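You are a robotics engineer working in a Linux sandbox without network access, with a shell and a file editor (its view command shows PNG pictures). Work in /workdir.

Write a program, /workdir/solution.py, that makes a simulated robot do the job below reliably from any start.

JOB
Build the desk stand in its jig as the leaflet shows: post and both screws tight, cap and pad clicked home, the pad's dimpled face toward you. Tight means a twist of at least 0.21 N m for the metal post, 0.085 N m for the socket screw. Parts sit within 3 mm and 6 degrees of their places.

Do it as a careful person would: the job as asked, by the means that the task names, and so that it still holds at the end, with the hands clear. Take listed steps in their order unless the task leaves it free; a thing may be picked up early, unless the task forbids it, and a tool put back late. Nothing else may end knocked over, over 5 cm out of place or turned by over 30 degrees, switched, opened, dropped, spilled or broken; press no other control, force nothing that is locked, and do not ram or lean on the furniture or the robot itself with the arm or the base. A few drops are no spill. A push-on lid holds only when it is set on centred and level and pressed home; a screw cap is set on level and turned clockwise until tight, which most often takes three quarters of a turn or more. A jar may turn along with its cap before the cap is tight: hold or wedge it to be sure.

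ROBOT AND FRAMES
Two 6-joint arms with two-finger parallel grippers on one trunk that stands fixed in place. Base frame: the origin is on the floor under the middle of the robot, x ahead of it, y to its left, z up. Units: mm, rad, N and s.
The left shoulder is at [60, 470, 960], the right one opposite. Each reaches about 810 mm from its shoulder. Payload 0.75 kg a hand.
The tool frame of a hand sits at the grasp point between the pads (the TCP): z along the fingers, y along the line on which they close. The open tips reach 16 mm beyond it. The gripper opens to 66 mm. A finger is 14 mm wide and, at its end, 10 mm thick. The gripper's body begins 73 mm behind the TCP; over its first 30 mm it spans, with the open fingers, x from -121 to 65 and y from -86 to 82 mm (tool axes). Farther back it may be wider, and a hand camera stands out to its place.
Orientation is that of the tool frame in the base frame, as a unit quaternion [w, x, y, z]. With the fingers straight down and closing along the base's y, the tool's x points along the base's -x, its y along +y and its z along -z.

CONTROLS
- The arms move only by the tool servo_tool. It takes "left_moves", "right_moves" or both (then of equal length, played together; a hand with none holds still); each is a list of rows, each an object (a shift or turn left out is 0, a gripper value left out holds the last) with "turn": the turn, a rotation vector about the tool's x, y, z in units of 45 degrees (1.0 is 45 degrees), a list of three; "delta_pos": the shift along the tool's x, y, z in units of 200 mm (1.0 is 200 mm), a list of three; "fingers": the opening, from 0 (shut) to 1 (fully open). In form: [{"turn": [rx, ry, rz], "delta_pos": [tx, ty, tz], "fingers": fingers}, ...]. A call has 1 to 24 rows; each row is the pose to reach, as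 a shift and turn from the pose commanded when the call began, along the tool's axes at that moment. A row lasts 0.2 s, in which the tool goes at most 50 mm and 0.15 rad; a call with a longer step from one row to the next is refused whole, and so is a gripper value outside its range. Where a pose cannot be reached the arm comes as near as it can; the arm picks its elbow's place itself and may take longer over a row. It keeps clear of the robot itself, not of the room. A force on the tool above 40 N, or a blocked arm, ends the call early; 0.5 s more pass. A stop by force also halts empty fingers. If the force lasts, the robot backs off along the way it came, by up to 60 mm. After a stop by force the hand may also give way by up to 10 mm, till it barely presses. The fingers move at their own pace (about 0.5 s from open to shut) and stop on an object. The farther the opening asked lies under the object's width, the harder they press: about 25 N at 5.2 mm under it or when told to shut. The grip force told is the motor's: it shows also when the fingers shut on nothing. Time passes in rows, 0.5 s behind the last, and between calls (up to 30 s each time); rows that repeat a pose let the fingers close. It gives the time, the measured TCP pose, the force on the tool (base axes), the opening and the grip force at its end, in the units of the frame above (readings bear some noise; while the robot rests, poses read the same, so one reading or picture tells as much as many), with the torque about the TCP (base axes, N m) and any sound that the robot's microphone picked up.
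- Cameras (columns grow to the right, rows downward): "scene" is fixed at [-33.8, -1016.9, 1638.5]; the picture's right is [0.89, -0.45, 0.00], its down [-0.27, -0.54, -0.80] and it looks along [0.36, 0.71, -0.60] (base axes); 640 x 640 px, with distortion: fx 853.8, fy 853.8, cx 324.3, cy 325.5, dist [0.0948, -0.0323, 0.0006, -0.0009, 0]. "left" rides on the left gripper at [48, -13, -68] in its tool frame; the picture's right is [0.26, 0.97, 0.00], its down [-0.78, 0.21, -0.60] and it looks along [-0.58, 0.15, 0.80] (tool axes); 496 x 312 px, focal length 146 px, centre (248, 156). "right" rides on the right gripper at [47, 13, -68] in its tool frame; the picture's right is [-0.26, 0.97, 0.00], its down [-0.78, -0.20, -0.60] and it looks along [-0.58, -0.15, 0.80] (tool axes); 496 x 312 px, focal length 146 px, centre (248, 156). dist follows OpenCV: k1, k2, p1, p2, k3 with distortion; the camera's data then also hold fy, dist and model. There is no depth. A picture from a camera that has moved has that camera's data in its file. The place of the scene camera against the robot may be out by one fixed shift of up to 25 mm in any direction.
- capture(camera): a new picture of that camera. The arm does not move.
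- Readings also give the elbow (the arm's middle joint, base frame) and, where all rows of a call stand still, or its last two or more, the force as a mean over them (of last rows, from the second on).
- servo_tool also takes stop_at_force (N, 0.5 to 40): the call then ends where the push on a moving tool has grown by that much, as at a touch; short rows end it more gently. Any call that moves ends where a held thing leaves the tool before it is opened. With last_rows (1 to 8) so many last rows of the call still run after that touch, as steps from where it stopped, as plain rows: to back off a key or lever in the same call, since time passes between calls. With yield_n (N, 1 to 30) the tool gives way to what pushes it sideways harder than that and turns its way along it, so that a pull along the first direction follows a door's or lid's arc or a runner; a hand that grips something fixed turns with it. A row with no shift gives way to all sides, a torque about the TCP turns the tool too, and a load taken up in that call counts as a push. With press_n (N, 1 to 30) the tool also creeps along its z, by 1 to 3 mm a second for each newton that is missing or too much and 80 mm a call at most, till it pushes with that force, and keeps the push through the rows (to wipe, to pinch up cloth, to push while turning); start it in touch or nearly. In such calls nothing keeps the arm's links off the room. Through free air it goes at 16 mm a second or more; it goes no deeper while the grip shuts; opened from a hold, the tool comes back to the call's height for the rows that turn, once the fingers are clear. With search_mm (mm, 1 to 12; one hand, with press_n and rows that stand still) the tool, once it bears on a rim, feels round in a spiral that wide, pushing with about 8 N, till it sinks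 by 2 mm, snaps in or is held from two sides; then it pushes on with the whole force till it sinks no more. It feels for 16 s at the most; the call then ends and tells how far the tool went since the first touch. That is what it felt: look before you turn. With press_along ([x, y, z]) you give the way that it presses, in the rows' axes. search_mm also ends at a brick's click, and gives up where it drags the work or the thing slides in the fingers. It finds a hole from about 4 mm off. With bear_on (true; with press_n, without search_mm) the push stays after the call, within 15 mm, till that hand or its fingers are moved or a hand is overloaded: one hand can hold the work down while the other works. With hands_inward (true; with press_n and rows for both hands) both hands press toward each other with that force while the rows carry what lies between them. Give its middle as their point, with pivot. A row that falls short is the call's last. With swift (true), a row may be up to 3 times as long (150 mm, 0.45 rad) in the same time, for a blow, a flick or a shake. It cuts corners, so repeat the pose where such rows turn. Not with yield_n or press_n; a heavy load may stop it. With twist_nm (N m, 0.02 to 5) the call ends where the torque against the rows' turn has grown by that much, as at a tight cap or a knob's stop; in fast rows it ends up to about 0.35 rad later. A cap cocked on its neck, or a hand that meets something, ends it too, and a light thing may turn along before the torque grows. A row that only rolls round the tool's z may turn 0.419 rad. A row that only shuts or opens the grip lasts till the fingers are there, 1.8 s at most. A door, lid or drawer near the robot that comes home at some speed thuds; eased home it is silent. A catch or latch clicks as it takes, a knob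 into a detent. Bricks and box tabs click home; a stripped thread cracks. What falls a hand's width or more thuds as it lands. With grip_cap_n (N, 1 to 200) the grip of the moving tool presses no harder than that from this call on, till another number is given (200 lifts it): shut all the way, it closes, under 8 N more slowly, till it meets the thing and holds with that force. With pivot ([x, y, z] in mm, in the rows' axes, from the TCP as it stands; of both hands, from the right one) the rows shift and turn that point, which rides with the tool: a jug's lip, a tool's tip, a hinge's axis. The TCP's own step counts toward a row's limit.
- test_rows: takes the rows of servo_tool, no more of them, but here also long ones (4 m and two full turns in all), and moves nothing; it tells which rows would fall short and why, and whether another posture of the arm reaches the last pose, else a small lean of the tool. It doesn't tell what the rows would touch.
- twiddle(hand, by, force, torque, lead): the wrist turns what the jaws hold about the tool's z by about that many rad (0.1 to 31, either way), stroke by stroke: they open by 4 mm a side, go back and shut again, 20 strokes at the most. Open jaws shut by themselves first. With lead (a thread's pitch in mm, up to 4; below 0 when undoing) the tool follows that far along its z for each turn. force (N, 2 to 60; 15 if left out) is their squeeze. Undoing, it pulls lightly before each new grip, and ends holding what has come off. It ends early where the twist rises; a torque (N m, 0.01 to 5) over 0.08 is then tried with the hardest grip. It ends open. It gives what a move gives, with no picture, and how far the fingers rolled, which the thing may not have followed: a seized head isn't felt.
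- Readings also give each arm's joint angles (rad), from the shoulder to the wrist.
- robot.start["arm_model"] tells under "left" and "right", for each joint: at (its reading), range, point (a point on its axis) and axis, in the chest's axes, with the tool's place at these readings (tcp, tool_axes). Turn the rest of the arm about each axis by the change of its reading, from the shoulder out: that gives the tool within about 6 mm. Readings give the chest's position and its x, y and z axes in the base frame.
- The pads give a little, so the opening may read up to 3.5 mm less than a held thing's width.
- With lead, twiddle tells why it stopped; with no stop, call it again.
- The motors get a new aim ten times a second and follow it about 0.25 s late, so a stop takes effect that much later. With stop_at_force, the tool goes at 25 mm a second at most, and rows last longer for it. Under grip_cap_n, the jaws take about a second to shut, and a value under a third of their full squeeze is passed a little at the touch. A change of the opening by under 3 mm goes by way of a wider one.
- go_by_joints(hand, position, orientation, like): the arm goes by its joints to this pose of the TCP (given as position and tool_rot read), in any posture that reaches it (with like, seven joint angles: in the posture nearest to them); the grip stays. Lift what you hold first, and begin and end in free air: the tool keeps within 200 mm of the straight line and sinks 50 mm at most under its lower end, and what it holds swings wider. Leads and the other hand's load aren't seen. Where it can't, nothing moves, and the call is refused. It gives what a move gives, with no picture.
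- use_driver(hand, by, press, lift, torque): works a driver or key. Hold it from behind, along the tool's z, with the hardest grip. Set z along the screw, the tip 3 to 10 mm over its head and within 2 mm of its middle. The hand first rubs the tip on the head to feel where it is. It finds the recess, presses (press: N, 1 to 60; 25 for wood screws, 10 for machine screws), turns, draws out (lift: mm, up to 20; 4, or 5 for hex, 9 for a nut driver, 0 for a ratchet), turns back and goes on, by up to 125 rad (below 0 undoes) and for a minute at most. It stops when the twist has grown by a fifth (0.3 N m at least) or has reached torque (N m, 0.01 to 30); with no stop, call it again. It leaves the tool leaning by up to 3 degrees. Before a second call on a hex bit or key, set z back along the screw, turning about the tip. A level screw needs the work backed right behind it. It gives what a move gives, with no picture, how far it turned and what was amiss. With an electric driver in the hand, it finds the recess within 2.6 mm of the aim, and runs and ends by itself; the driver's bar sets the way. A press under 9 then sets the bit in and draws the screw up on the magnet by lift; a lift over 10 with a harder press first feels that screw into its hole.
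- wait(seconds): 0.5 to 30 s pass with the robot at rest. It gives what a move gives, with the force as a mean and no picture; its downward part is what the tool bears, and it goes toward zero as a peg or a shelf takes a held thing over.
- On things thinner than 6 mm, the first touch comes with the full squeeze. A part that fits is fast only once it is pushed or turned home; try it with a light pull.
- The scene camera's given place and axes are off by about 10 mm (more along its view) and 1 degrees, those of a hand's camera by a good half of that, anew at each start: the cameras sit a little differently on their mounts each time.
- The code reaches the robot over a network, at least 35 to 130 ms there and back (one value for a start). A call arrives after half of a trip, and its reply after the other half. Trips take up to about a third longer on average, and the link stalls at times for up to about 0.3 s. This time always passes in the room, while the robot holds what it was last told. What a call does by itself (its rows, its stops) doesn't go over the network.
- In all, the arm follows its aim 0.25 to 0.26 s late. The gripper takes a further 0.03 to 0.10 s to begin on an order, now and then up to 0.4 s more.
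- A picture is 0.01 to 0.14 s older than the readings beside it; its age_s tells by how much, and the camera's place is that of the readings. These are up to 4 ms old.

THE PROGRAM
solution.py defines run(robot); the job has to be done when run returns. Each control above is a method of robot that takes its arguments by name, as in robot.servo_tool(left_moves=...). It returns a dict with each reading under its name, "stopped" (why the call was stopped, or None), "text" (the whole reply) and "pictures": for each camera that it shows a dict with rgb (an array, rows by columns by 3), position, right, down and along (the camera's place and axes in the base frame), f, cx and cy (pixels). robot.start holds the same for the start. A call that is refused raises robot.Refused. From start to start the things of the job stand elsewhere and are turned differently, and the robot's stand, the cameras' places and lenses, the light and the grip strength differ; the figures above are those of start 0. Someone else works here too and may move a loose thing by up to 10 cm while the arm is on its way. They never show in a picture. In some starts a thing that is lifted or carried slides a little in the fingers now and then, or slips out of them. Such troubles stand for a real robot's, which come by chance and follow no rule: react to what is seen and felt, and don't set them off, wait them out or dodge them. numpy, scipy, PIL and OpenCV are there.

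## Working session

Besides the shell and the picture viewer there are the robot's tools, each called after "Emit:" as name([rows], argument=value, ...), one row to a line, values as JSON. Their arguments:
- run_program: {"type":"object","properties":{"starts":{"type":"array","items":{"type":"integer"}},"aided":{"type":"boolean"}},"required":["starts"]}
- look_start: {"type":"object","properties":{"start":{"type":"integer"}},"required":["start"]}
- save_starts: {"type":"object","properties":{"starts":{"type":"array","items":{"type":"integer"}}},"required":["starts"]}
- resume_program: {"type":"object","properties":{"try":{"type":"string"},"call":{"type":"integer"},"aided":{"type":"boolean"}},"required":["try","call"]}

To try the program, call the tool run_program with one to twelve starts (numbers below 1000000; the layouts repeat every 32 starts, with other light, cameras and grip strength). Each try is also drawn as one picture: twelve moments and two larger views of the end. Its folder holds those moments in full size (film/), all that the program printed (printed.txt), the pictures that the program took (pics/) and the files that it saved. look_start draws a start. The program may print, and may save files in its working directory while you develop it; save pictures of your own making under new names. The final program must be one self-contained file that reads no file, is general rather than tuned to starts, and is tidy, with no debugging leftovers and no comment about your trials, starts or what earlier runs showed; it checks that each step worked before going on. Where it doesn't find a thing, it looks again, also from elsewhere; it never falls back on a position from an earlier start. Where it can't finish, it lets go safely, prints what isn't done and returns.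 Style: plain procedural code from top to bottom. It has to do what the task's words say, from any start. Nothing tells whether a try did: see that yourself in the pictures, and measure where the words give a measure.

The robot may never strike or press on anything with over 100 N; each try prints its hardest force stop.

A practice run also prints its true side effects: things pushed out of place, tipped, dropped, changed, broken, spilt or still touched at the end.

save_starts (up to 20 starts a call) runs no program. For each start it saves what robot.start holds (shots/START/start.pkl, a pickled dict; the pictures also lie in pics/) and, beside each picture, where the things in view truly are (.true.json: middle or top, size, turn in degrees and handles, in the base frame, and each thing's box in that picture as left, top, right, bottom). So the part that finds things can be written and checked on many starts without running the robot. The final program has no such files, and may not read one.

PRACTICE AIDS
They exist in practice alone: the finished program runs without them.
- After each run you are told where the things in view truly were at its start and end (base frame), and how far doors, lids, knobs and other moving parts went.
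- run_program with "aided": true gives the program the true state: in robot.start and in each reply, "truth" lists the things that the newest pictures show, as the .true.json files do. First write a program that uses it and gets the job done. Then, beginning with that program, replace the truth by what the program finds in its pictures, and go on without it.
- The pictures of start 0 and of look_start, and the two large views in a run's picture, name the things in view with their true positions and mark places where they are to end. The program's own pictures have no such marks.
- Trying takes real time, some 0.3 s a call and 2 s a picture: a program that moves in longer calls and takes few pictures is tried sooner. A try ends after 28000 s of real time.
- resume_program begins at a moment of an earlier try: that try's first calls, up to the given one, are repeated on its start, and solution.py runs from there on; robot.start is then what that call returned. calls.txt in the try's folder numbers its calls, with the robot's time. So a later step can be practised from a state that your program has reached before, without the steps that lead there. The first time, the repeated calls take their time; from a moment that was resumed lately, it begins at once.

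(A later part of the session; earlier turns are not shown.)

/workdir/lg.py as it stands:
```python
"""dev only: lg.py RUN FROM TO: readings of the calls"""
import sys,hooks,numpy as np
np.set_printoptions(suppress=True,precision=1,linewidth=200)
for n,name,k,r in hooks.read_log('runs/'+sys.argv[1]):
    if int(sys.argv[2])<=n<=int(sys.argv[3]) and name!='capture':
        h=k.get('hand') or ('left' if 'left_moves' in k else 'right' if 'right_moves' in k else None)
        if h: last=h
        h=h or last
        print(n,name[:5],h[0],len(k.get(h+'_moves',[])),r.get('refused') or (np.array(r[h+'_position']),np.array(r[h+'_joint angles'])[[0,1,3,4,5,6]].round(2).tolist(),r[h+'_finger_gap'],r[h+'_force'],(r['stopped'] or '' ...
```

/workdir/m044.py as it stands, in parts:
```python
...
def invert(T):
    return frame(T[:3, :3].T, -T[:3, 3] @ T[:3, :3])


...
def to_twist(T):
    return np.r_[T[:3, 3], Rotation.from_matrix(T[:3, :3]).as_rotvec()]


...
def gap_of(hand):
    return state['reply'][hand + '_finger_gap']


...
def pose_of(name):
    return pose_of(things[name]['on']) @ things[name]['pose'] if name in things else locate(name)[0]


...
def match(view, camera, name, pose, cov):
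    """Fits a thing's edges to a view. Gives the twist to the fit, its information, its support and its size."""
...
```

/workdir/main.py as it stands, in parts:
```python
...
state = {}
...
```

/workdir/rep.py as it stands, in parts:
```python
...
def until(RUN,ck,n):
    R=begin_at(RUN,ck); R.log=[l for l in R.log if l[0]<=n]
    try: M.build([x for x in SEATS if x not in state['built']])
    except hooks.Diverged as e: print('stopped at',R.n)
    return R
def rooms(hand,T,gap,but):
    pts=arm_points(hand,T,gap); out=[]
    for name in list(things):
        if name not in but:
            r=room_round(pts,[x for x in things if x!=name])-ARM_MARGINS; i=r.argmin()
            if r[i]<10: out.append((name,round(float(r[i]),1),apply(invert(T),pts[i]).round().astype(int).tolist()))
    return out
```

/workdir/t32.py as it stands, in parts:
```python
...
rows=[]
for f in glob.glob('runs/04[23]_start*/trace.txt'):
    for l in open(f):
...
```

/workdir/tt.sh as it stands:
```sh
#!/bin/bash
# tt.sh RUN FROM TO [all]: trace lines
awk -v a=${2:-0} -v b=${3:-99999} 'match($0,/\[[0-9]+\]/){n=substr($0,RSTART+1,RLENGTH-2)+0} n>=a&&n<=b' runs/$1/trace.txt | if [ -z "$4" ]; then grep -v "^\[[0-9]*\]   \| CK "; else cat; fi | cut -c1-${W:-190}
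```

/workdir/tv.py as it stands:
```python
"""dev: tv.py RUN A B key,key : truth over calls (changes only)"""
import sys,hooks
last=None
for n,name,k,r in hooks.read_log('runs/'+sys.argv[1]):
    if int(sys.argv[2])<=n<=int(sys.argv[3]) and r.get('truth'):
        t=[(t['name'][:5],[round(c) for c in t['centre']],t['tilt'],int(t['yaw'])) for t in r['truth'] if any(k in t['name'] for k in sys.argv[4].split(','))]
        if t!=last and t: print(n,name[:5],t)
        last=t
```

View /workdir/v/a.png

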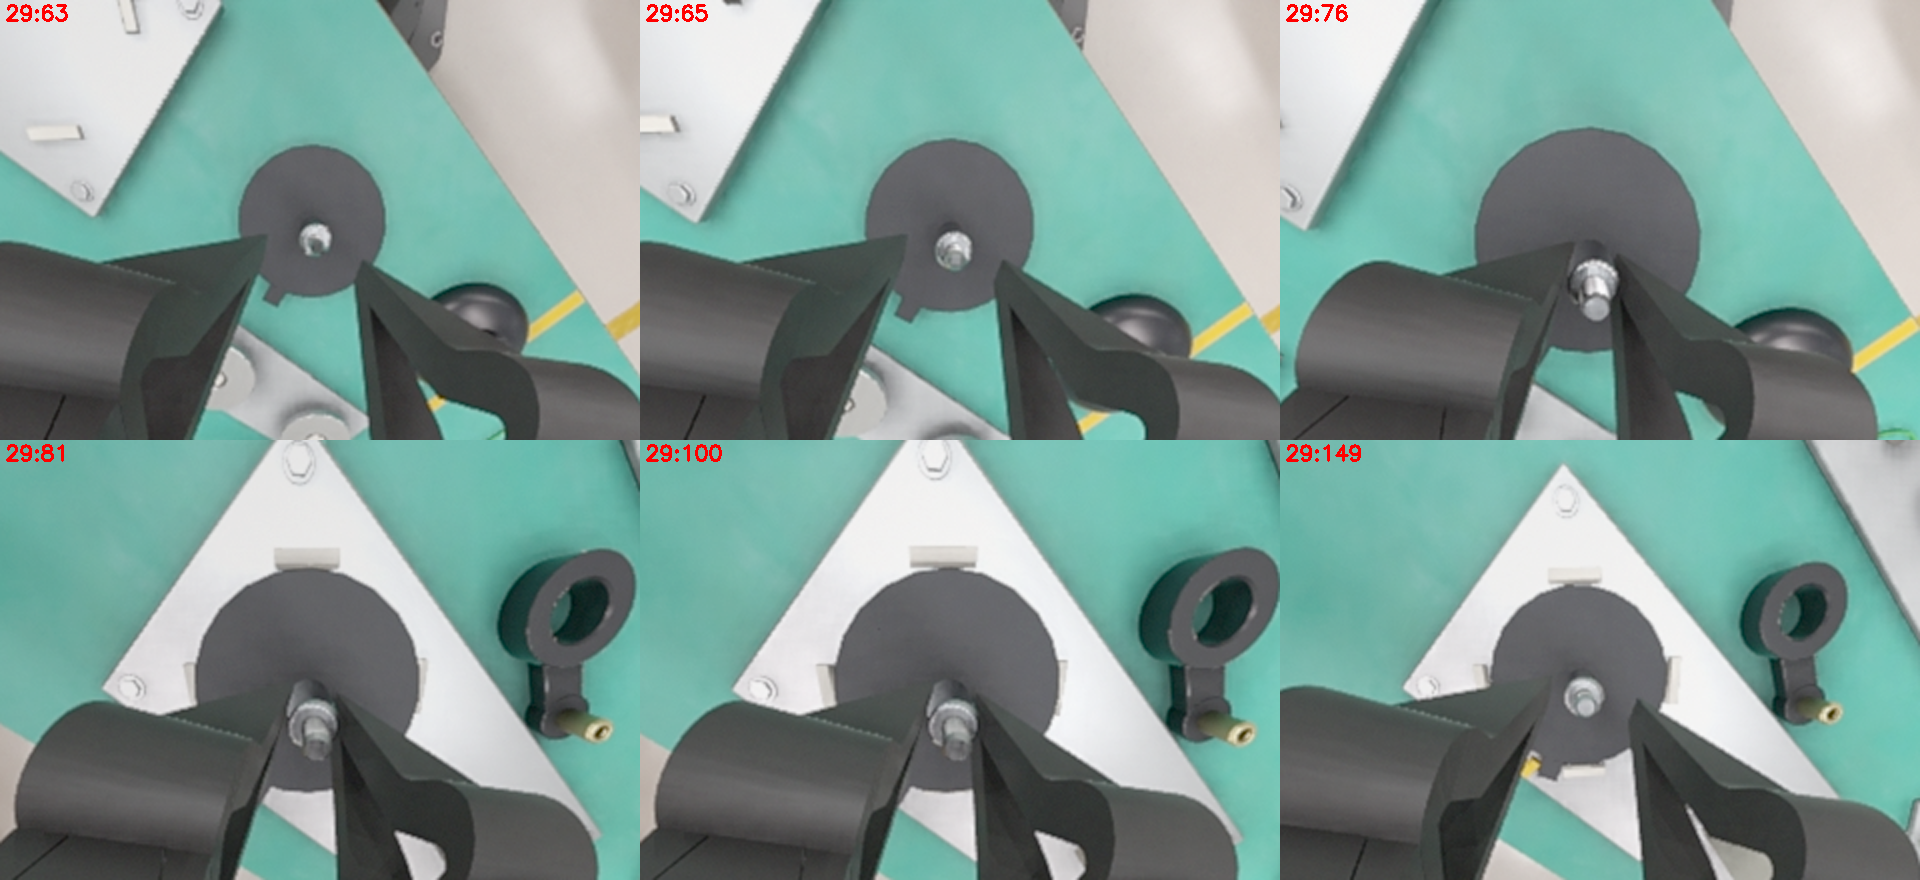

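```bash
cd /workdir; R=044 G=.6 C="(170,20,330,170)" S=3 N=4 T="socket,brass" python mp.py 29:883 29:886 29:888 29:915 29:938 29:959 29:995 29:1036 | cut -c1-200; ./tt.sh 044_start29 880 1080 all | grep -v "^s[0-9]" | cut -c1-150 | head -60
```

```text
044_start29 883 [('brass cup', [367, -45, 907], 1, -74), ('brass cup', [538, -64, 769], 0, -88), ('socket sc', [514, 121, 759], 0, -31)]
044_start29 886 [('brass cup', [367, -45, 907], 1, -74), ('brass cup', [538, -64, 769], 0, -88), ('socket sc', [514, 121, 759], 0, -31)]
044_start29 888 [('brass cup', [367, -45, 907], 1, -74), ('brass cup', [538, -64, 769], 0, -88), ('socket sc', [514, 121, 759], 0, -31)]
044_start29 915 [('brass cup', [367, -45, 907], 1, -74), ('brass cup', [538, -64, 769], 0, -88), ('socket sc', [514, 121, 759], 0, -31)]
044_start29 938 [('brass cup', [367, -45, 906], 2, -74), ('brass cup', [538, -64, 769], 0, -88), ('socket sc', [514, 121, 759], 0, -31)]
044_start29 959 [('brass cup', [367, -46, 906], 3, -74), ('brass cup', [538, -64, 769], 0, -88), ('socket sc', [514, 121, 759], 0, -31)]
044_start29 995 [('brass cup', [366, -46, 906], 4, -73), ('brass cup', [538, -64, 769], 0, -88), ('socket sc', [514, 121, 759], 0, -31)]
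044_start29 1036 [('brass cup', [367, -46, 907], 1, -71), ('brass cup', [538, -64, 769], 0, -88), ('socket sc', [514, 121, 759], 0, -31)]
[880]   settle 4 (-0.6 0.1 0.0) trim (-3.2 -1.5 -1.5) stretch 292
[881] grasp screw1 right gap 8.8 F 20.9
[883]   look r screw1:0.30 in(2.0 -0.0 28.4) lean(-1.0 -0.2) 
[883] pick screw1   gap 8.8 est[ 329 -361  776] err(-184.6 -481.7 25.5) tilt 0
[886] SLID 0.29>0.39 nylon2:0.21 screw1:0.32 in(-3.5 -0.0 27.2) lean(-12.9 -3.0) (5.7 1.0 29.5) est[365 -45 933] err(-148.8 -165.6 182.8) tilt 0
[888]   look r nylon2:0.20 screw1:0.29 in(-5.0 -0.0 26.8) lean(-7.8 -1.9) (0.3 1.0 13.1)
[888] bring screw1  (0.3 1.0 13.1) gap 8.8 est[361 -44 916] err(-153.2 -165.4 166.2) tilt 0
[888] CK screw1_hover 1103 1373
[894]   settle 2 (-0.2 -0.2 0.8) trim (-1.0 -0.5 0.8) stretch 592
[895]   look r nylon2:0.24 screw1:0.37 in(-5.6 -0.1 26.8) lean(-4.7 -1.3) (2.8 5.4 9.6)
[904]   settle 3 (0.3 -0.1 3.4) trim (-0.5 -0.4 0.6) stretch 596
[905]   look r screw1:0.32 in(-5.6 -0.0 26.7) lean(-2.9 -0.9) (2.4 5.8 12.1)
[914]   settle 3 (-0.5 -0.1 0.3) trim (-0.8 -0.9 1.4) stretch 596
[915]   look r screw1:0.29 in(-5.7 -0.0 26.5) lean(-3.4 -1.2) (1.6 5.4 9.5)
[915] (0.3 1.0 13.1) lined (1.6 5.4 9.5) play (-1.4 -0.0 0.3 1.6 0.3 -0.6)
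[922]   settle 1 (-0.1 0.0 0.0) trim (-0.8 -0.9 1.4) stretch 592
[923]   look r screw1:0.29 in(-5.7 -0.0 26.4) lean(-3.1 -1.3) (0.7 0.9 7.8)
[932]   settle 3 (-0.2 -0.4 0.5) trim (-1.0 -0.7 1.5) stretch 592
[933]   look r screw1:0.29 in(-5.7 -0.0 26.2) lean(-3.0 -1.3) (0.3 0.3 8.1)
[933] (1.3 5.5 5.2) lined (0.3 0.3 8.1) play (-1.3 -0.0 -0.2 1.6 0.1 -0.8)
[934] go_by_joints  pop F [-8.8, -10.2, 2.8] gap 8.8 (0.3 0.3 8.1)
[944]   settle 2 (-0.3 -0.5 -0.4) trim (-0.6 -0.8 1.8) stretch 593
[945]   look r nylon2:0.24 screw1:0.27 in(-5.8 0.0 25.9) lean(-3.1 -1.0) (0.7 -0.1 7.0)
[945] (0.7 0.7 4.4) lined (0.7 -0.1 7.0) play (-1.4 -0.0 0.1 1.5 0.0 -0.4)
[953]   settle 1 (0.1 -0.2 -0.3) trim (-0.7 -0.6 2.0) stretch 596
[954]   look r nylon2:0.23 screw1:0.32 in(-5.9 -0.0 25.7) lean(-3.4 -0.8) (1.4 0.3 6.8)
[954] (0.9 0.7 4.9) lined (1.4 0.3 6.8) play (-1.4 0.2 0.3 1.4 -0.1 -0.1)
[965]   settle 2 (-0.0 0.3 2.8) trim (-0.9 -0.4 1.1) stretch 597
[966]   look r nylon2:0.23 screw1:0.30 in(-6.2 -0.1 25.6) lean(-3.4 -0.6) (-0.5 1.1 10.2)
[975]   settle 3 (0.2 0.1 -0.6) trim (0.0 0.0 3.5) stretch 598
[976]   look r nylon2:0.24 screw1:0.28 in(-6.3 -0.1 25.6) lean(-3.2 -0.4) (0.1 1.1 8.5)
[985]   settle 3 (-0.4 -0.5 -1.6) trim (-0.3 0.2 3.9) stretch 598
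[986]   look r nylon2:0.23 screw1:0.32 in(-6.3 -0.1 25.7) lean(-3.2 -0.3) (-0.9 0.5 6.7)
[989]   settle 1 (-0.3 0.1 -0.5) trim (-0.1 0.2 4.2) stretch 598
[990]   look r screw1:0.32 in(-6.4 -0.1 25.8) lean(-3.2 -0.2) (-0.7 0.7 7.2)
[990] (1.2 0.6 5.0) lined (-0.7 0.7 7.2) play (-1.1 0.1 0.7 1.1 -0.3 -0.0)
[995] enter screw1 False (-2.9 1.5 3.2) gap 8.7 est[358 -44 907] err(-155.9 -165.0 157.5) tilt 0
[997]   look r screw1:0.48 in(-5.4 -0.2 25.6) lean(-3.5 -1.1) (-8.9 -8.8 34.3)
[999]   look r nylon2:0.20 screw1:0.38 in(-5.3 -0.2 25.5) lean(-3.6 -0.5) (-3.5 -3.8 13.0)
[999] bring screw1  (-3.5 -3.8 13.0) gap 8.7 est[358 -50 917] err(-156.0 -170.5 167.0) tilt 0
[999] CK screw1_hover 1201 1502
[1005]   settle 2 (-4.2 -7.3 -0.5) trim (5.0 5.0 4.1) stretch 606
[1006]   look r nylon2:0.23 screw1:0.42 in(-5.2 -0.2 25.4) lean(-4.0 -0.5) (-1.9 -2.1 8.9)
[1015]   settle 3 (-5.8 -9.7 -1.2) trim (5.0 5.0 5.0) stretch 607
[1016]   look r nylon2:0.21 screw1:0.40 in(-5.2 -0.2 25.4) lean(-3.4 -0.2) (-3.5 -3.9 6.9)
[1025]   settle 3 (-5.5 -8.6 -2.3) trim (5.0 5.0 5.0) stretch 607
[1026]   look r nylon2:0.23 screw1:0.40 in(-5.2 -0.3 25.3) lean(-3.5 -0.3) (-3.6 -3.1 5.4)
[1035]   settle 3 (-5.7 -10.1 -1.9) trim (5.0 5.0 5.0) stretch 608
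[1036]   look r nylon2:0.21 screw1:0.39 in(-5.2 -0.3 25.3) lean(-3.5 -0.2) (-3.6 -4.6 5.8)
[1036] (-3.5 -3.8 13.0) lined (-3.6 -4.6 5.8) play (-0.1 0.6 0.0 -0.1 -0.7 0.7)
[1044]   settle 2 (-3.8 -5.8 -1.6) trim (5.0 5.0 5.0) stretch 603
[1045]   look r nylon2:0.24 screw1:0.43 in(-5.2 -0.3 25.2) lean(-3.4 -0.5) (-3.7 -5.0 5.9)
[1054]   settle 3 (-3.6 -6.4 2.0) trim (5.0 5.0 3.3) stretch 604
[1055]   look r nylon2:0.23 screw1:0.47 in(-5.2 -0.3 25.3) lean(-3.6 -0.7) (-3.1 -5.7 9.7)
[1064]   settle 3 (-5.0 -6.5 -3.4) trim (5.0 5.0 5.0) stretch 605
[1065]   look r nylon2:0.24 screw1:0.40 in(-5.2 -0.3 25.3) lean(-3.1 -0.6) (-4.1 -5.7 6.1)
[1074]   settle 3 (-4.9 -6.3 -0.7) trim (5.0 5.0 5.0) stretch 605
[1075]   look r nylon2:0.23 screw1:0.38 in(-5.3 -0.3 25.3) lean(-3.3 -0.8) (-4.5 -5.5 7.3)
[1075] (-3.7 -4.4 5.2) lined (-4.5 -5.5 7.3) play (-0.1 0.9 0.0 -0.2 -0.7 0.6)
```

View /workdir/v/a.png

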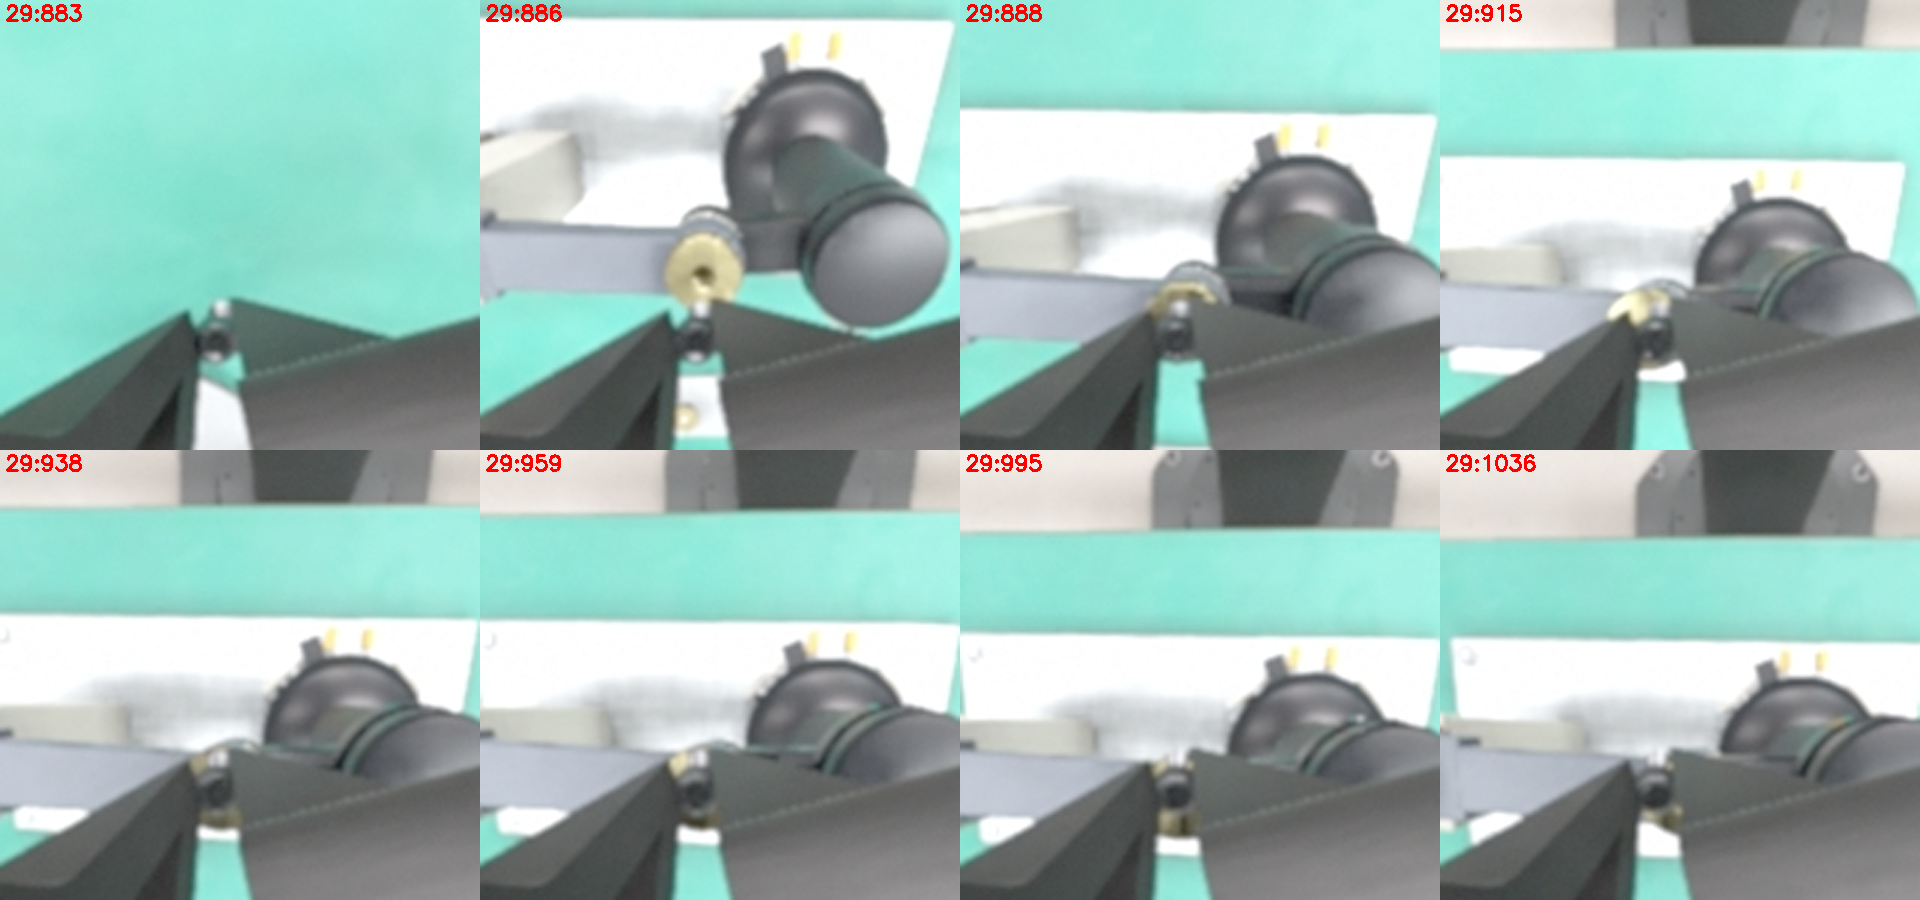

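```bash
cd /workdir; for r in runs/04[234]_start*; do grep -H "SLID" $r/trace.txt | sed 's/runs\///; s/\/trace.txt//' | cut -c1-170; done | grep -c .; for r in runs/04[234]_start*; do grep -B3 -H "SLID" $r/trace.txt | grep -E "SLID|look" | grep screw | sed 's/runs\///; s/\/trace.txt//' | cut -c1-150; done
```

```text
19
042_start24-[960]   look r screw1:0.61
042_start24:[969] SLID 0.33>0.42 screw1:0.35 in(3.7 -0.1 30.0) lean(5.2 -6.3)  est[ 317 -153  775] err(-4.6 6.8 -2.1) tilt 0
043_start12-[81]   look r screw1:0.26 in(3.1 -0.1 28.6) lean(-0.6 -0.3) 
043_start12:[84] SLID 0.26>0.31 screw1:0.26 in(2.6 0.0 28.8) lean(-0.9 -0.8)  est[ 279 -449  777] err(1.2 -0.0 0.2) tilt 1
043_start13-[1232]   look r screw2:0.63
043_start13:[1244] SLID 0.48>0.53 screw2:0.53 in(-1.4 -0.0 28.2) lean(-2.7 0.1)  est[ 325 -451  776] err(-88.4 -305.8 -122.6) tilt 0
043_start18-[75]   look r screw2:0.53
043_start18:[84] SLID 0.56>0.63 screw2:0.60 in(-5.0 -0.0 26.8) lean(0.6 -3.1)  est[ 386 -108  785] err(-11.0 6.5 1.1) tilt 1
044_start25-[71]   look r screw1:0.47
044_start25:[80] SLID 0.53>0.58 board:0.20 screw1:0.51 in(-7.6 0.1 25.8) lean(0.6 -0.4)  est[ 391 -199  786] err(-0.3 2.9 0.6) tilt 0
044_start29-[883]   look r screw1:0.30 in(2.0 -0.0 28.4) lean(-1.0 -0.2) 
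044_start29:[886] SLID 0.29>0.39 nylon2:0.21 screw1:0.32 in(-3.5 -0.0 27.2) lean(-12.9 -3.0) (5.7 1.0 29.5) est[365 -45 933] err(-148.8 -165.6 182.8) 
044_start5-[976]   look r board:0.18 screw1:0.71
044_start5:[982] SLID 0.50>0.56 tray:0.00 board:0.10 screw1:0.56 in(-1.4 -0.1 28.2) lean(-0.8 -1.8)  est[ 502 -248  778] err(-105.3 -382.5 28.3) tilt 
044_start5:[984] SLID 0.39>0.44 screw1:0.43 in(-2.6 -0.1 27.9) lean(-7.2 -1.6) (-0.1 1.5 31.2) est[368 -98 936] err(-239.4 -231.8 186.4) tilt 0
```

```bash
cd /workdir; ./tt.sh 044_start42 1560 1800 | cut -c1-170 | tail -64
```

```text
ahead 3.3 lat 0.4 turned 37.0 [1563] wind_up 0.090 True -0 1 7 4 3 8 5 7 6 9 9 15 d(0.7 -0.5 0.7) gap 8.0 [('arm', [416, -65, 893], 0, -91), ('soc', [415, -95, 909], 0, 2
ahead 3.1 lat -0.0 turned 38.6 [1579] wind_up 0.090 True -2 -2 -2 3 13 13 7 6 d(0.5 0.4 0.5) gap 8.4 [('arm', [416, -65, 893], 0, -91), ('soc', [415, -95, 908], 0, 18)]
ahead 3.1 lat -0.2 turned 39.8 [1595] wind_up 0.090 True 10 5 -0 -3 -0 13 10 9 d(0.7 0.7 0.3) gap 8.7 [('arm', [416, -65, 892], 1, -92), ('soc', [415, -94, 908], 1, 14)]
ahead 3.0 lat -0.2 turned 40.9 [1601] order servo_tool RuntimeError('an arm was stopped') None
[1601] !! Trouble: an arm was stopped
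ahead 3.0 lat -0.4 turned 40.9 [1627] wind_up 0.090 True 8 6 1 -1 -3 10 11 11 d(-0.1 0.8 1.3) gap 8.5 [('arm', [416, -65, 893], 0, -92), ('soc', [414, -94, 908], 0, 11)]
[1631] tighten screw1   est[415 -94 900] err(1.2 1.3 0.6) tilt 0
[1635] approach cap True 0.58 est[416 -43 899] err(0.2 1.8 0.9) tilt 0
[1641] grasp cap right gap 38.1 F 21.2
s4:-0.0 s4:0.1 s4:0.2 s4:0.0 [1650] go_by_joints  snap F [-8.1, -10.3, 11.4] gap 38.1 
s4:0.8 [1651] press_home cap True  est[416 -43 899] err(0.2 1.0 1.8) tilt 0
[1653] PLAN holder right cost 2.2 tilt 6 w 17.5  
[1657] approach holder True 0.50 est[ 592 -248  750] err(1.3 3.1 0.0) tilt 0 yaw -165/-166
[1663] grasp holder right gap 17.1 F 20.6
[1665] pick holder   gap 17.1 est[ 592 -248  778] err(0.9 3.2 1.3) tilt 0 yaw -165/-166
[1669] bring holder  (-0.3 -0.4 26.5) gap 17.1 est[ 415 -182  933] err(0.2 1.6 0.3) tilt 1 yaw -89/-90
[1694] (-0.3 -0.4 26.5) lined (-0.9 -0.9 20.3) play (0.5 0.6 -0.7 -0.3 -0.2 0.3)
s6:3.6 s4:5.2 [1698] enter holder True (-0.1 0.7 11.3) gap 17.1 est[ 415 -181  918] err(1.5 2.8 1.0) tilt 2 yaw -89/-90
s6:5.9 s6:1.5 [1703] (0.8 -0.0 3.5) wiggle 4.2: 0.5 (0.6 1.0 3.0)
s2:-0.0 [1706] (0.7 1.1 3.0) wiggle 7.0: 0.0 (1.0 1.3 2.9)
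[1707] lower holder True (-0.1 -0.5 2.4) gap 17.1 est[ 416 -182  909] err(-0.2 0.7 0.2) tilt 3 yaw -89/-89
[1707] insert holder  (-0.1 -0.5 2.4) gap 17.1 est[ 416 -182  909] err(-0.2 0.7 0.2) tilt 3 yaw -89/-89
[1710] shows_seated holder True 0.46 lie(-0.2 0.2 1.3 -1.3 -1.5 -1.0) est[ 416 -182  908] err(1.0 1.3 -1.1) tilt 3 yaw -91/-90
[1710] let_go holder True  est[ 416 -182  908] err(1.0 1.3 -1.1) tilt 3 yaw -91/-90
[1710] PLAN cup2 right cost 5.1 tilt 24 w 22  
[1714] approach cup2 True 0.56 est[558 -66 766] err(1.6 4.0 -0.1) tilt 0
[1726] grasp cup2 right gap 21.0 F 21.6
[1728] pick cup2   gap 21.0 est[556 -66 793] err(1.2 3.6 0.6) tilt 0
[1732] bring cup2  (-0.9 0.1 14.2) gap 21.0 est[ 415 -181  936] err(1.0 2.4 0.4) tilt 2
[1760] (-0.9 0.1 14.2) lined (-1.0 -0.6 6.5) play (-0.0 0.3 0.2 0.1 -0.9 0.1)
s6:3.7 s4:1.1 [1764] insert cup2 4.368376304251228 (0.3 1.8 1.8) gap 21.0 est[ 416 -179  924] err(2.4 2.7 0.7) tilt 2
[1767] shows_seated cup2 True 0.60 lie(0.2 0.1 -0.2 0.0 -0.4 0.5) est[ 416 -182  921] err(1.2 2.4 0.5) tilt 5
[1767] let_go cup2 True  est[ 416 -182  921] err(1.2 2.4 0.5) tilt 5
[1767] centre cup2   est[ 416 -182  921] err(1.2 2.4 0.5) tilt 5
[1771] seen_close screw2 True [ 447. -188.  758.] 67 66 19 14 58 63 59 16 26 21 10 29 5 5 67  est[ 447 -189  758] err(33.1 -92.7 -141.0) tilt 0
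[1771] find_again screw2   est[ 447 -189  758] err(33.1 -92.7 -141.0) tilt 0
[1771] PLAN screw2 right cost 15.0 tilt 55 w 9.6  relay [ 320. -210.]
[1776] approach screw2 False 0.27 est[ 446 -187  758] err(31.6 -92.4 -141.0) tilt 0
[1777] order servo_tool RuntimeError('an arm was stopped') None
[1777] !! Trouble: an arm was stopped
[1782] order servo_tool RuntimeError('an arm was stopped') None
[1782] !! Trouble: an arm was stopped
[1787] servo_tool  thud, thud, thud F [1.1, -0.2, 2.1] gap 65.8 
[1790] seen_close screw2 True [ 446. -187.  758.] 37 37 37 13 11 62 60 16 20 20 2 46 40 31 61 LYING est[ 449 -191  761] err(35.1 -95.5 -138.1) tilt 0
[1790] find_again screw2   est[ 449 -191  761] err(35.1 -95.5 -138.1) tilt 0
[1790] !! Trouble: no grip reaches the screw2
[1796] seen_close screw2 False [ 449. -191.  761.] 30 10 17 8 9 31 30 5 8 6 17 21 18 13 29  
```

```bash
cd /workdir; python lg.py 044_start42 1771 1787 | cut -c1-330; python lg.py 044_start42 1596 1603 | cut -c1-400;  python tv.py 044_start42 1771 1790 "socket,holder,phone" | cut -c1-200; python - <<'P'
from rep import *
R=until('044_start42','cup2',1776)
print(to_twist(invert(pose_of('jig'))@pose_of('screw2') if 'screw2' in things else invert(pose_of('jig'))@state['lost']['screw2']), pose_of('jig')[:3,3])
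print(pose_of('right'))
print(rooms('right',pose_of('right'),gap_of('right'),[]))
P
```

```text
1772 servo r 20 (array([ 449.9, -196.5,  814.8]), [0.36, 1.09, 0.88, 0.67, 1.86, -2.35], 17.1, [-10.6, -3.8, 1.9], '')
1775 servo r 6 (array([ 449.8, -196. ,  790.7]), [0.36, 1.13, 0.87, 0.67, 1.82, -2.38], 17.1, [-5.7, -3.3, 3.1], '')
1777 servo r 22 (array([ 457.9, -181.9,  794.7]), [0.37, 1.12, 0.86, 0.7, 1.77, -2.42], 56.2, [1.7, 0.5, -0.5], 'stopped in row 3 (right hand): the force on the tool passed its limit at 47 N (the readings are from after the stop); the commanded pose is now the measured one')
1778 servo r 2 (array([ 457.6, -181.6,  795.8]), [0.37, 1.12, 0.86, 0.7, 1.77, -2.43], 61.0, [4.1, 3.4, 0.0], '')
1779 go_by r 0 (array([ 458.2, -180.7,  796.2]), [0.37, 1.12, 0.86, 0.7, 1.77, -2.43], 62.4, [-6.7, -2.9, -0.7], '')
1780 wait r 0 (array([ 458.2, -180.7,  796.5]), [0.37, 1.12, 0.86, 0.7, 1.77, -2.42], 62.4, [-6.1, -1.8, 0.1], '')
1781 servo r 7 (array([ 457.6, -180.5,  827.6]), [0.37, 1.06, 0.88, 0.7, 1.8, -2.4], 61.5, [8.3, 5.2, -9.3], '')
1782 servo r 20 (array([ 456.8, -177.8,  833. ]), [0.37, 1.05, 0.87, 0.72, 1.81, -2.4], 65.4, [8.2, 3.7, 1.3], 'stopped in row 3 (right hand): the force on the tool passed its limit at 40 N (the readings are from after the stop); the commanded pose is now the measured one')
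1783 servo r 2 (array([ 456.8, -177.8,  832.8]), [0.37, 1.05, 0.87, 0.72, 1.81, -2.4], 65.4, [7.0, 3.4, 1.1], '')
1784 go_by r 0 (array([ 457.3, -177.6,  833.5]), [0.37, 1.05, 0.87, 0.72, 1.81, -2.4], 65.8, [-6.2, -2.7, 0.1], '')
1785 wait r 0 (array([ 457.5, -177.7,  833.4]), [0.37, 1.05, 0.87, 0.72, 1.82, -2.4], 65.8, [-7.1, -2.9, 0.2], '')
1786 servo r 7 (array([ 458.5, -178.1,  869.3]), [0.37, 1.0, 0.85, 0.72, 1.87, -2.35], 65.8, [4.8, 1.8, -4.4], '')
1787 servo r 19 (array([ 447.5, -253.7,  832.7]), [0.18, 0.55, 1.82, 1.0, 1.05, -2.24], 65.8, [1.1, -0.2, 2.1], '')
1596 servo r 2 (array([416.7, -95.9, 930.2]), [0.82, 0.62, 1.08, -0.04, 1.46, 0.31], 19.6, [-3.3, -3.9, -2.7], '')
1597 servo r 4 (array([417.5, -95.9, 930.4]), [0.82, 0.62, 1.08, -0.04, 1.46, -0.78], 19.6, [2.7, 2.1, -0.4], '')
1599 servo r 2 (array([416.1, -95.5, 930.8]), [0.83, 0.62, 1.08, -0.04, 1.46, -0.79], 8.4, [-0.8, -1.1, 0.1], '')
1600 servo r 1 (array([416.2, -95.7, 931.5]), [0.83, 0.62, 1.08, -0.04, 1.46, -0.66], 8.8, [-4.1, -6.0, -0.2], '')
1601 servo r 1 (array([417.3, -95.1, 932.2]), [0.83, 0.62, 1.07, -0.04, 1.46, -0.51], 0.0, [6.0, 5.1, 1.6], 'stopped in row 1 (right hand): the held thing left the tool; the commanded pose is now the measured one')
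1602 servo r 2 (array([417.5, -95. , 932.3]), [0.83, 0.62, 1.07, -0.04, 1.46, -0.51], 6.0, [4.2, 5.5, 2.1], '')
1603 go_by r 0 (array([418. , -95.1, 932.4]), [0.83, 0.62, 1.07, -0.04, 1.46, -0.51], 6.0, [5.8, 5.4, 1.7], '')
1771 captu [('pad h', [415, -201, 926], 6, -90), ('socke', [414, -96, 908], 0, 12)]
1772 servo [('pad h', [415, -200, 926], 7, -89), ('socke', [414, -95, 908], 0, 11)]
1787 servo [('pad h', [405, -196, 928], 6, -125), ('socke', [414, -95, 908], 0, 11)]
stopped at 1776
[145.    29.18   8.03  -0.     0.     1.57] [415.8  -42.55 750.12]
[[   0.5    -0.5    -0.7   453.88]
 [  -0.29   -0.86    0.41 -193.22]
 [  -0.81   -0.01   -0.58  795.41]
 [   0.      0.      0.      1.  ]]
[('jig', 2.2, [-5, 21, 8]), ('holder', 6.1, [-121, 26, -82])]
```

```bash
cd /workdir; R=044 G=.7 C="(0,0,496,312)" S=1 N=3 python mp.py 42:1769 42:1771 42:1774 42:1776 42:1779 42:1781; ls runs/044_start42/film | head -20
```

```text
00_0s.png
01_49s.png
02_133s.png
03_274s.png
04_420s.png
05_646s.png
06_882s.png
07_1087s.png
08_1338s.png
09_1824s.png
10_2265s.png
11_2722s.png
```

View /workdir/v/a.png

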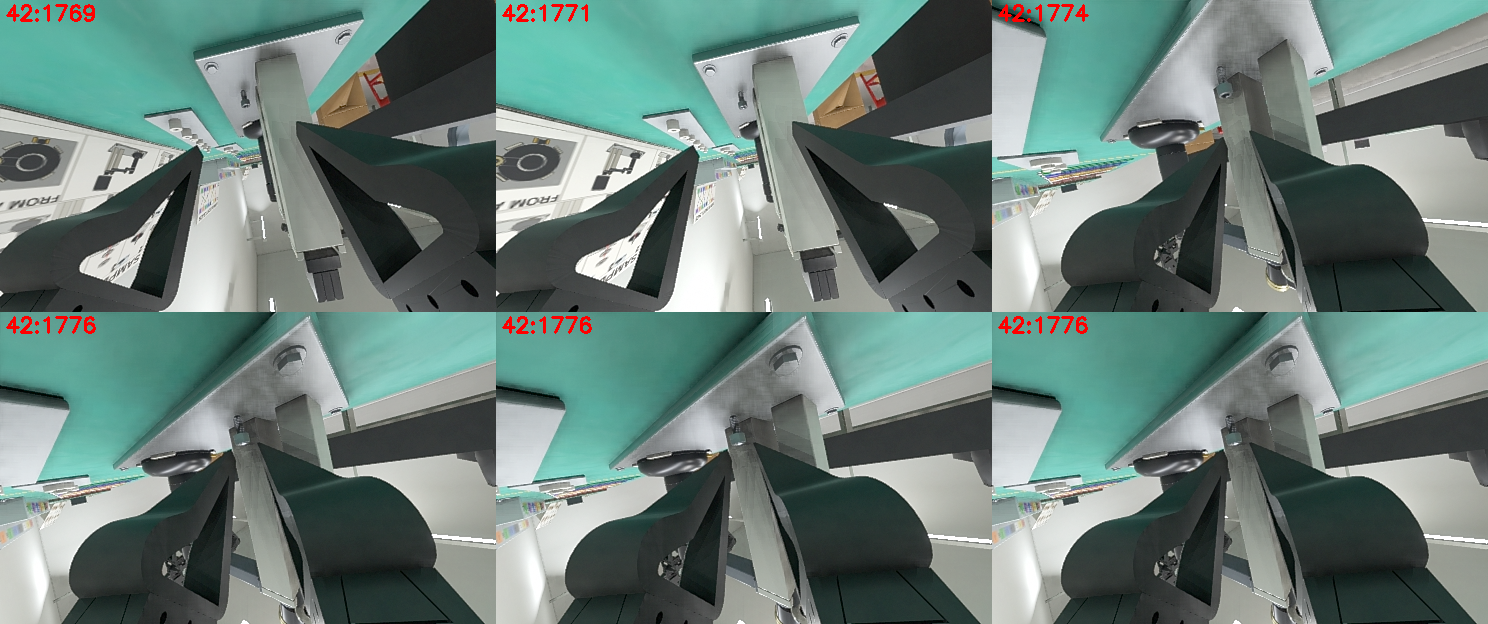

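```bash
cd /workdir; for s in 63 5 8 25 21 42; do echo == $s; grep -E "^ahead|tighten|Trouble" runs/044_start$s/trace.txt | python -c "
import sys,re
o=''
for l in sys.stdin:
    m=re.match(r'ahead (\S+) lat (\S+) turned (\S+) \[\d+\] (\w+)(.*)',l)
    if m:
        if m[4]=='wind_up':
            w=re.match(r' (\S+) (\w+) (.*) d(\(.*?\)) gap (\S+)',m[5]); o+='\n   a%s t%s %s [%s] %s g%s'%(m[1],m[3],w[2][0],w[3],w[4],w[5])
        else: o+=' a'+m[1]
    elif 'tighten' in l: print(l.split()[2],o); o=''
    else: o+=' !!'+l[20:40].strip()
"; done
```

```text
== 63
post  a1.5 a0.9 a0.5 a0.0 a-0.5 a-0.5
screw1  !!he arm did not go ho a1.5 a0.4 a-0.3 a-0.4 a-0.3 a-0.2 a-0.5 a-0.3 a0.1 a-0.1 a-0.1 !!n arm was stopped a0.1 !!n arm was stopped a0.6
   a0.5 t37.0 T [4 -1 5 8 7 11 13 7] (0.4 0.3 0.7) g7.7
   a0.5 t38.1 T [11 12 9 15 16 17 13 12] (0.5 0.2 1.0) g8.5
   a0.5 t39.2 T [10 5 3 -3 2 12 18 13] (-0.2 0.0 0.8) g8.5
   a0.5 t40.3 T [12 5 4 0 0 12 14 15] (0.3 -0.6 1.2) g8.2
screw2  a1.5 a1.1 a0.7 a0.4 a0.3 a-0.0 a-0.2 a0.0 a-0.5 a-0.5 a-0.4 a-0.5
   a-0.5 t37.0 T [4 2 8 8 8 4 13 1] (-0.1 0.2 0.5) g8.4
   a-0.4 t38.1 T [6 7 7 13 8 11 8 6] (0.3 0.1 0.5) g9.0
   a-0.5 t39.2 T [5 6 5 7 9 8 8 6] (-0.2 0.5 0.5) g8.9
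   a-0.4 t40.3 T [3 -2 -2 10 13 13 15 17] (-0.1 0.2 0.6) g8.4
== 5
post  !!e weight1 slipped ou a1.5 a1.3 a1.0 a0.9 a0.3 a0.9 a0.4 a0.7 a1.1
screw1  a1.5 a1.0 a1.4 a1.2 a0.6 a1.2 a1.1 a1.6 a1.3 a1.5 a2.1 a1.9 a1.9
   a1.8 t37.0 T [-1 6 15 11 12 10 7 3] (0.9 0.4 1.6) g8.6
   a1.7 t38.1 T [3 1 1 10 15 11 10 5] (-0.2 0.2 1.2) g8.8
   a1.8 t39.2 T [6 3 -3 7 14 11 6 6] (-0.0 0.9 1.0) g8.7
   a1.9 t40.3 T [3 5 -2 5 12 14 10 3] (0.7 0.0 1.5) g8.5
screw2  a1.5 a1.3 a1.3 a1.0 a1.0 a0.7 a0.7 a0.8 a1.2 a1.7 a1.7 a1.6
   a1.9 t37.0 T [-1 4 3 6 8 8 13 8] (0.8 -0.4 0.6) g8.1 a1.7
   a1.6 t39.2 T [6 3 1 -4 3 15 15 12] (0.1 0.0 0.7) g8.6
   a1.6 t40.3 T [13 2 5 5 -1 10 13 12] (-0.0 0.5 1.4) g8.6
== 8
post  a1.5 a1.0 a0.8 a0.9 a0.8 a0.8
screw1  a1.5 a1.2 a1.2 a1.7 a1.6 a1.6 a1.8 a1.7 a1.5 a2.1 a2.0 a2.2 a2.1
   a2.4 t37.0 T [-2 10 8 12 14 18 17 20] (-0.7 0.1 0.7) g7.8
   a2.5 t38.1 T [14 18 7 8 1 -1 -2 14] (-0.4 1.2 0.5) g7.7
   a2.6 t39.2 T [19 19 12 12 2 -0 -5 10] (-0.4 0.7 1.1) g7.5
   a2.8 t40.3 T [15 17 15 14 9 0 -4 3] (-0.7 0.4 0.8) g7.5
screw2  a1.5 a1.0 a1.2 a1.0 a1.0 a0.6 a0.8 a0.4 a0.3 a0.8 a0.7 a0.4 a0.2
   a0.1 t37.9 T [13 14 12 19 21 16 10 10] (-0.9 1.0 0.8) g8.5
   a0.3 t39.0 T [12 5 8 6 14 15 16 13] (-0.7 1.0 0.6) g8.8
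   a0.5 t40.1 T [9 5 -3 3 13 20 16 8] (0.6 0.3 0.6) g8.4
== 25
post  !!e post could not be a1.5 a0.4 a-0.1 a-0.1 a-0.1 a-0.4 a-0.2 a-0.4 a-0.2
screw1  a1.5 a0.2 a0.0 a-0.5 a-0.1 a-0.1 a0.3 a0.3 a0.6 a0.4 a0.5 a1.0
   a1.1 t37.0 T [3 7 6 6 8 9 9 8] (0.2 0.3 0.5) g7.9
   a1.1 t38.1 T [7 10 10 11 16 15 19 21] (-0.0 0.7 0.4) g7.6
   a1.2 t39.2 T [20 10 7 -1 -4 -12 -2 13] (0.3 0.4 0.4) g7.7
   a1.2 t40.3 T [13 9 9 3 -1 -9 -4 13] (0.2 1.0 0.8) g7.5
screw2  a1.5 a0.8 a0.4 a0.0 a-0.1 a-0.1 a-0.3 a-0.4 a-0.4 a-0.2 a-0.2 a0.2
   a0.1 t37.0 T [-7 6 8 11 11 16 9 7] (0.4 0.3 0.8) g7.8
   a0.1 t38.1 T [8 8 19 19 18 22 21 16] (-0.2 0.5 0.9) g8.3
   a0.2 t39.2 T [18 12 8 -1 -3 14 21 18] (-0.1 0.8 0.9) g8.0
   a0.3 t40.3 T [19 14 9 -1 -1 4 21 22] (-0.6 0.8 0.6) g8.2
== 21
post  !!e foot slipped out a1.5 a1.0 a0.8 a0.6 a0.6 a0.3
screw1  a1.5 a-0.2 a-0.4 a-0.4 a-0.3 a-0.4 a-0.4 a-0.2 a-0.5 a-0.3 a-0.2 a0.2 a0.4
   a0.3 t37.0 F [7] (0.4 0.5 6.0) g8.0
   a0.3 t37.1 T [-5 10 9 6 9 12] (-0.3 -0.6 5.2) g7.9
   a0.3 t37.9 T [14 6] (0.3 0.2 9.4) g8.8
   a0.3 t38.2 T [17 18 15 12 12 10] (-0.1 -0.4 7.0) g8.5
   a0.3 t39.0 T [-5 9 11] (-1.4 -0.1 7.5) g7.8
screw2  a1.5 a0.8 a0.7 a0.5 a0.3 a0.0 a-0.5 a-0.4 a-0.4 a-0.5 a-0.5 a-0.5 a-0.5 a-0.5
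   a-0.5 t38.1 T [19 20 21 22 19 15 12 3] (-0.3 -0.2 0.8) g8.4 a-0.5 a-0.5
== 42
post  !!e dome slipped out a1.5 a1.8 a2.1 a2.1 a2.2 a2.2 a2.2 a2.1 a2.1
screw1  a1.5 a1.4 a0.9 a1.4 a1.7 a1.4 a1.6 a2.1 a2.3 a3.0 a3.2 a2.8
   a3.3 t37.0 T [-0 1 7 4 3 8 5 7 6 9 9 15] (0.7 -0.5 0.7) g8.0
   a3.1 t38.6 T [-2 -2 -2 3 13 13 7 6] (0.5 0.4 0.5) g8.4
   a3.1 t39.8 T [10 5 -0 -3 -0 13 10 9] (0.7 0.7 0.3) g8.7 a3.0 !!n arm was stopped
   a3.0 t40.9 T [8 6 1 -1 -3 10 11 11] (-0.1 0.8 1.3) g8.5
```

```bash
cd /workdir; grep -n -E "^ahead.*turned 3[6-9]|^ahead.*turned 4" runs/044_start21/trace.txt | cut -c1-200; n=$(grep -m1 "wind_up 0.0" runs/044_start21/trace.txt | grep -o "\[[0-9]*\]" | head -1 | tr -d '[]'); python lg.py 044_start21 $((n-14)) $((n+12)) | cut -c1-150; python lg.py 044_start63 1474 1479 | cut -c1-250;  python lg.py 044_start63 1494 1497 | cut -c1-250
```

```text
242:ahead 1.0 lat 0.2 turned 4.9 [466] stroke 4.87 gap 30.7 F 33 d(-0.6 -0.9 -0.7) z 858.5 M 0.02 [('met', [365, 56, 853], 0, -106)]
574:ahead 0.3 lat 2.0 turned 37.0 [1261] wind_up 0.089 False 7 d(0.4 0.5 6.0) gap 8.0 [('arm', [367, 35, 899], 0, -89), ('soc', [367, 5, 914], 0, 106)]
577:ahead 0.3 lat 2.1 turned 37.1 [1284] wind_up 0.089 True -5 10 9 6 9 12 d(-0.3 -0.6 5.2) gap 7.9 [('arm', [366, 34, 897], 0, -89), ('soc', [367, 5, 913], 0, 75)]
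580:ahead 0.3 lat 2.0 turned 37.9 [1297] wind_up 0.089 True 14 6 d(0.3 0.2 9.4) gap 8.8 [('arm', [367, 35, 902], 0, -89), ('soc', [367, 6, 917], 0, 63)]
583:ahead 0.3 lat 2.0 turned 38.2 [1311] wind_up 0.089 True 17 18 15 12 12 10 d(-0.1 -0.4 7.0) gap 8.5 [('arm', [366, 34, 899], 1, -90), ('soc', [366, 5, 915], 1, 44)]
586:ahead 0.3 lat 1.4 turned 39.0 [1328] wind_up 0.089 True -5 9 11 d(-1.4 -0.1 7.5) gap 7.8 [('arm', [366, 34, 900], 1, -91), ('soc', [365, 5, 915], 1, 42)]
756:ahead -0.5 lat -0.1 turned 37.0 [1758] servo_tool  pop F [-3.4, -5.0, -3.9] gap 8.5 
761:ahead -0.5 lat 0.1 turned 38.1 [1788] wind_up 0.072 True 19 20 21 22 19 15 12 3 d(-0.3 -0.2 0.8) gap 8.4 [('arm', [366, 34, 892], 1, -89), ('soc', [365, -83, 925], 1, -144), ('soc', [367, 5, 908],
765:ahead -0.5 lat 0.3 turned 39.2 [1803] servo_tool  snap F [-1.4, -0.9, -2.0] gap 8.7 
771:ahead -0.5 lat 0.5 turned 40.3 [1822] servo_tool  pop F [-2.9, -5.1, -4.7] gap 8.5 
1247 go_by r 0 (array([363.5,   5.9, 941.3]), [1.01, 0.83, 0.66, -0.03, 1.63, -0.53], 19.4, [3.2, 3.5, -3.4], '')
1248 go_by r 0 (array([365.3,   6.1, 928.1]), [1.0, 0.85, 0.67, -0.01, 1.61, -0.55], 19.4, [0.6, 0.8, 2.5], '')
1249 wait r 0 (array([365.1,   5.9, 925.6]), [1.0, 0.86, 0.66, -0.01, 1.62, -0.56], 19.4, [-7.1, -11.1, -0.5], '')
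1250 go_by r 0 (array([365.1,   4.6, 942.2]), [1.01, 0.84, 0.65, -0.03, 1.65, -0.53], 19.4, [2.7, 2.9, -3.5], '')
1251 go_by r 0 (array([366.4,   4.9, 928.3]), [1.0, 0.86, 0.65, -0.01, 1.63, -0.56], 19.4, [0.3, 1.5, 2.5], '')
1252 wait r 0 (array([366.3,   4.7, 927.1]), [1.0, 0.86, 0.66, -0.01, 1.63, -0.56], 19.4, [2.0, 1.4, 2.1], '')
1253 go_by r 0 (array([365.1,   6.2, 942.8]), [1.01, 0.85, 0.63, -0.03, 1.66, -0.53], 19.4, [1.4, 2.9, -3.6], '')
1254 go_by r 0 (array([366.1,   6.1, 930.7]), [1.0, 0.86, 0.64, -0.01, 1.64, -0.56], 19.4, [0.6, 0.6, 2.4], '')
1255 wait r 0 (array([366.4,   5.6, 929.8]), [1.0, 0.86, 0.65, -0.0, 1.63, -0.56], 19.4, [1.1, 0.1, 3.0], '')
1256 go_by r 0 (array([364.7,   6.6, 942.8]), [1.01, 0.83, 0.65, -0.03, 1.63, -0.53], 19.4, [4.3, 5.9, -1.0], '')
1257 go_by r 0 (array([366.8,   6. , 928.5]), [1.0, 0.85, 0.66, -0.01, 1.62, -0.56], 19.4, [0.9, 0.7, 2.3], '')
1258 wait r 0 (array([366.9,   6.1, 927.2]), [1.0, 0.86, 0.66, -0.01, 1.62, -0.56], 19.4, [-2.8, -3.3, 0.3], '')
1259 servo r 2 (array([366.7,   5.8, 926.8]), [1.0, 0.86, 0.66, -0.01, 1.62, -0.56], 8.8, [-6.6, -8.8, -0.1], '')
1260 servo r 1 (array([367. ,   6.4, 930.1]), [1.0, 0.86, 0.65, -0.01, 1.62, -0.44], 8.0, [-6.6, -10.1, -3.4], '')
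1261 servo r 1 (array([367. ,   6.3, 932.8]), [1.0, 0.86, 0.64, -0.01, 1.63, -0.43], 8.0, [-6.5, -9.4, -4.2], '')
1262 servo r 2 (array([367. ,   6.3, 932.8]), [1.0, 0.86, 0.64, -0.01, 1.63, -0.43], 19.2, [0.9, 2.6, 0.2], '')
1263 servo r 2 (array([367. ,   6.2, 934.9]), [1.0, 0.86, 0.64, -0.01, 1.64, -0.55], 19.2, [-4.7, -6.8, -2.8], '')
1265 go_by r 0 (array([364.9,   7.1, 944.9]), [1.01, 0.84, 0.64, -0.03, 1.64, -0.53], 19.2, [9.4, 13.9, 1.7], '')
1266 go_by r 0 (array([366.2,   5.8, 928.7]), [1.0, 0.86, 0.65, -0.01, 1.63, -0.56], 19.2, [-1.4, 0.1, 2.0], '')
1267 wait r 0 (array([366.2,   5.4, 926.4]), [1.0, 0.86, 0.66, -0.01, 1.62, -0.56], 19.2, [1.2, 2.4, 1.6], '')
1268 go_by r 0 (array([363.9,   5.8, 942.6]), [1.01, 0.84, 0.64, -0.03, 1.65, -0.53], 19.2, [1.9, 3.1, -3.1], '')
1269 go_by r 0 (array([366. ,   6.3, 930.7]), [1.0, 0.85, 0.66, -0.01, 1.62, -0.56], 19.2, [0.3, 1.4, 2.6], '')
1270 wait r 0 (array([365.5,   6.7, 929.6]), [1.0, 0.86, 0.66, -0.01, 1.62, -0.56], 19.2, [-0.9, -1.4, 0.7], '')
1271 go_by r 0 (array([365.1,   5.2, 941.4]), [1.01, 0.84, 0.65, -0.03, 1.64, -0.53], 19.2, [2.1, 2.6, -2.6], '')
1272 go_by r 0 (array([366.5,   4.9, 929.1]), [1.0, 0.86, 0.66, -0.01, 1.63, -0.56], 19.2, [0.4, 0.6, 2.1], '')
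1273 wait r 0 (array([366.5,   4.8, 928.7]), [1.0, 0.86, 0.66, -0.01, 1.63, -0.56], 19.2, [0.4, 0.8, 1.8], '')
1494 servo r 2 (array([367.6, -44.6, 925. ]), [0.96, 0.65, 1.05, -0.05, 1.45, 2.35], 21.2, [-2.9, -4.9, -0.2], '')
1495 servo r 9 (array([367.8, -44.3, 925.2]), [0.96, 0.65, 1.05, -0.05, 1.45, -0.62], 21.1, [3.6, 5.5, 1.0], '')
1497 go_by r 0 (array([367.7, -45.9, 937.1]), [0.97, 0.64, 1.03, -0.07, 1.48, -0.61], 22.7, [-0.5, -0.1, 2.1], 'stopped (right hand): the held thing left the tool; the commanded pose is now the measured one')Traceback (most recent call last):
  File "/workdir/lg.py", line 8, in <module>
    h=h or last
           ^^^^
NameError: name 'last' is not defined. Did you mean: 'list'?
```

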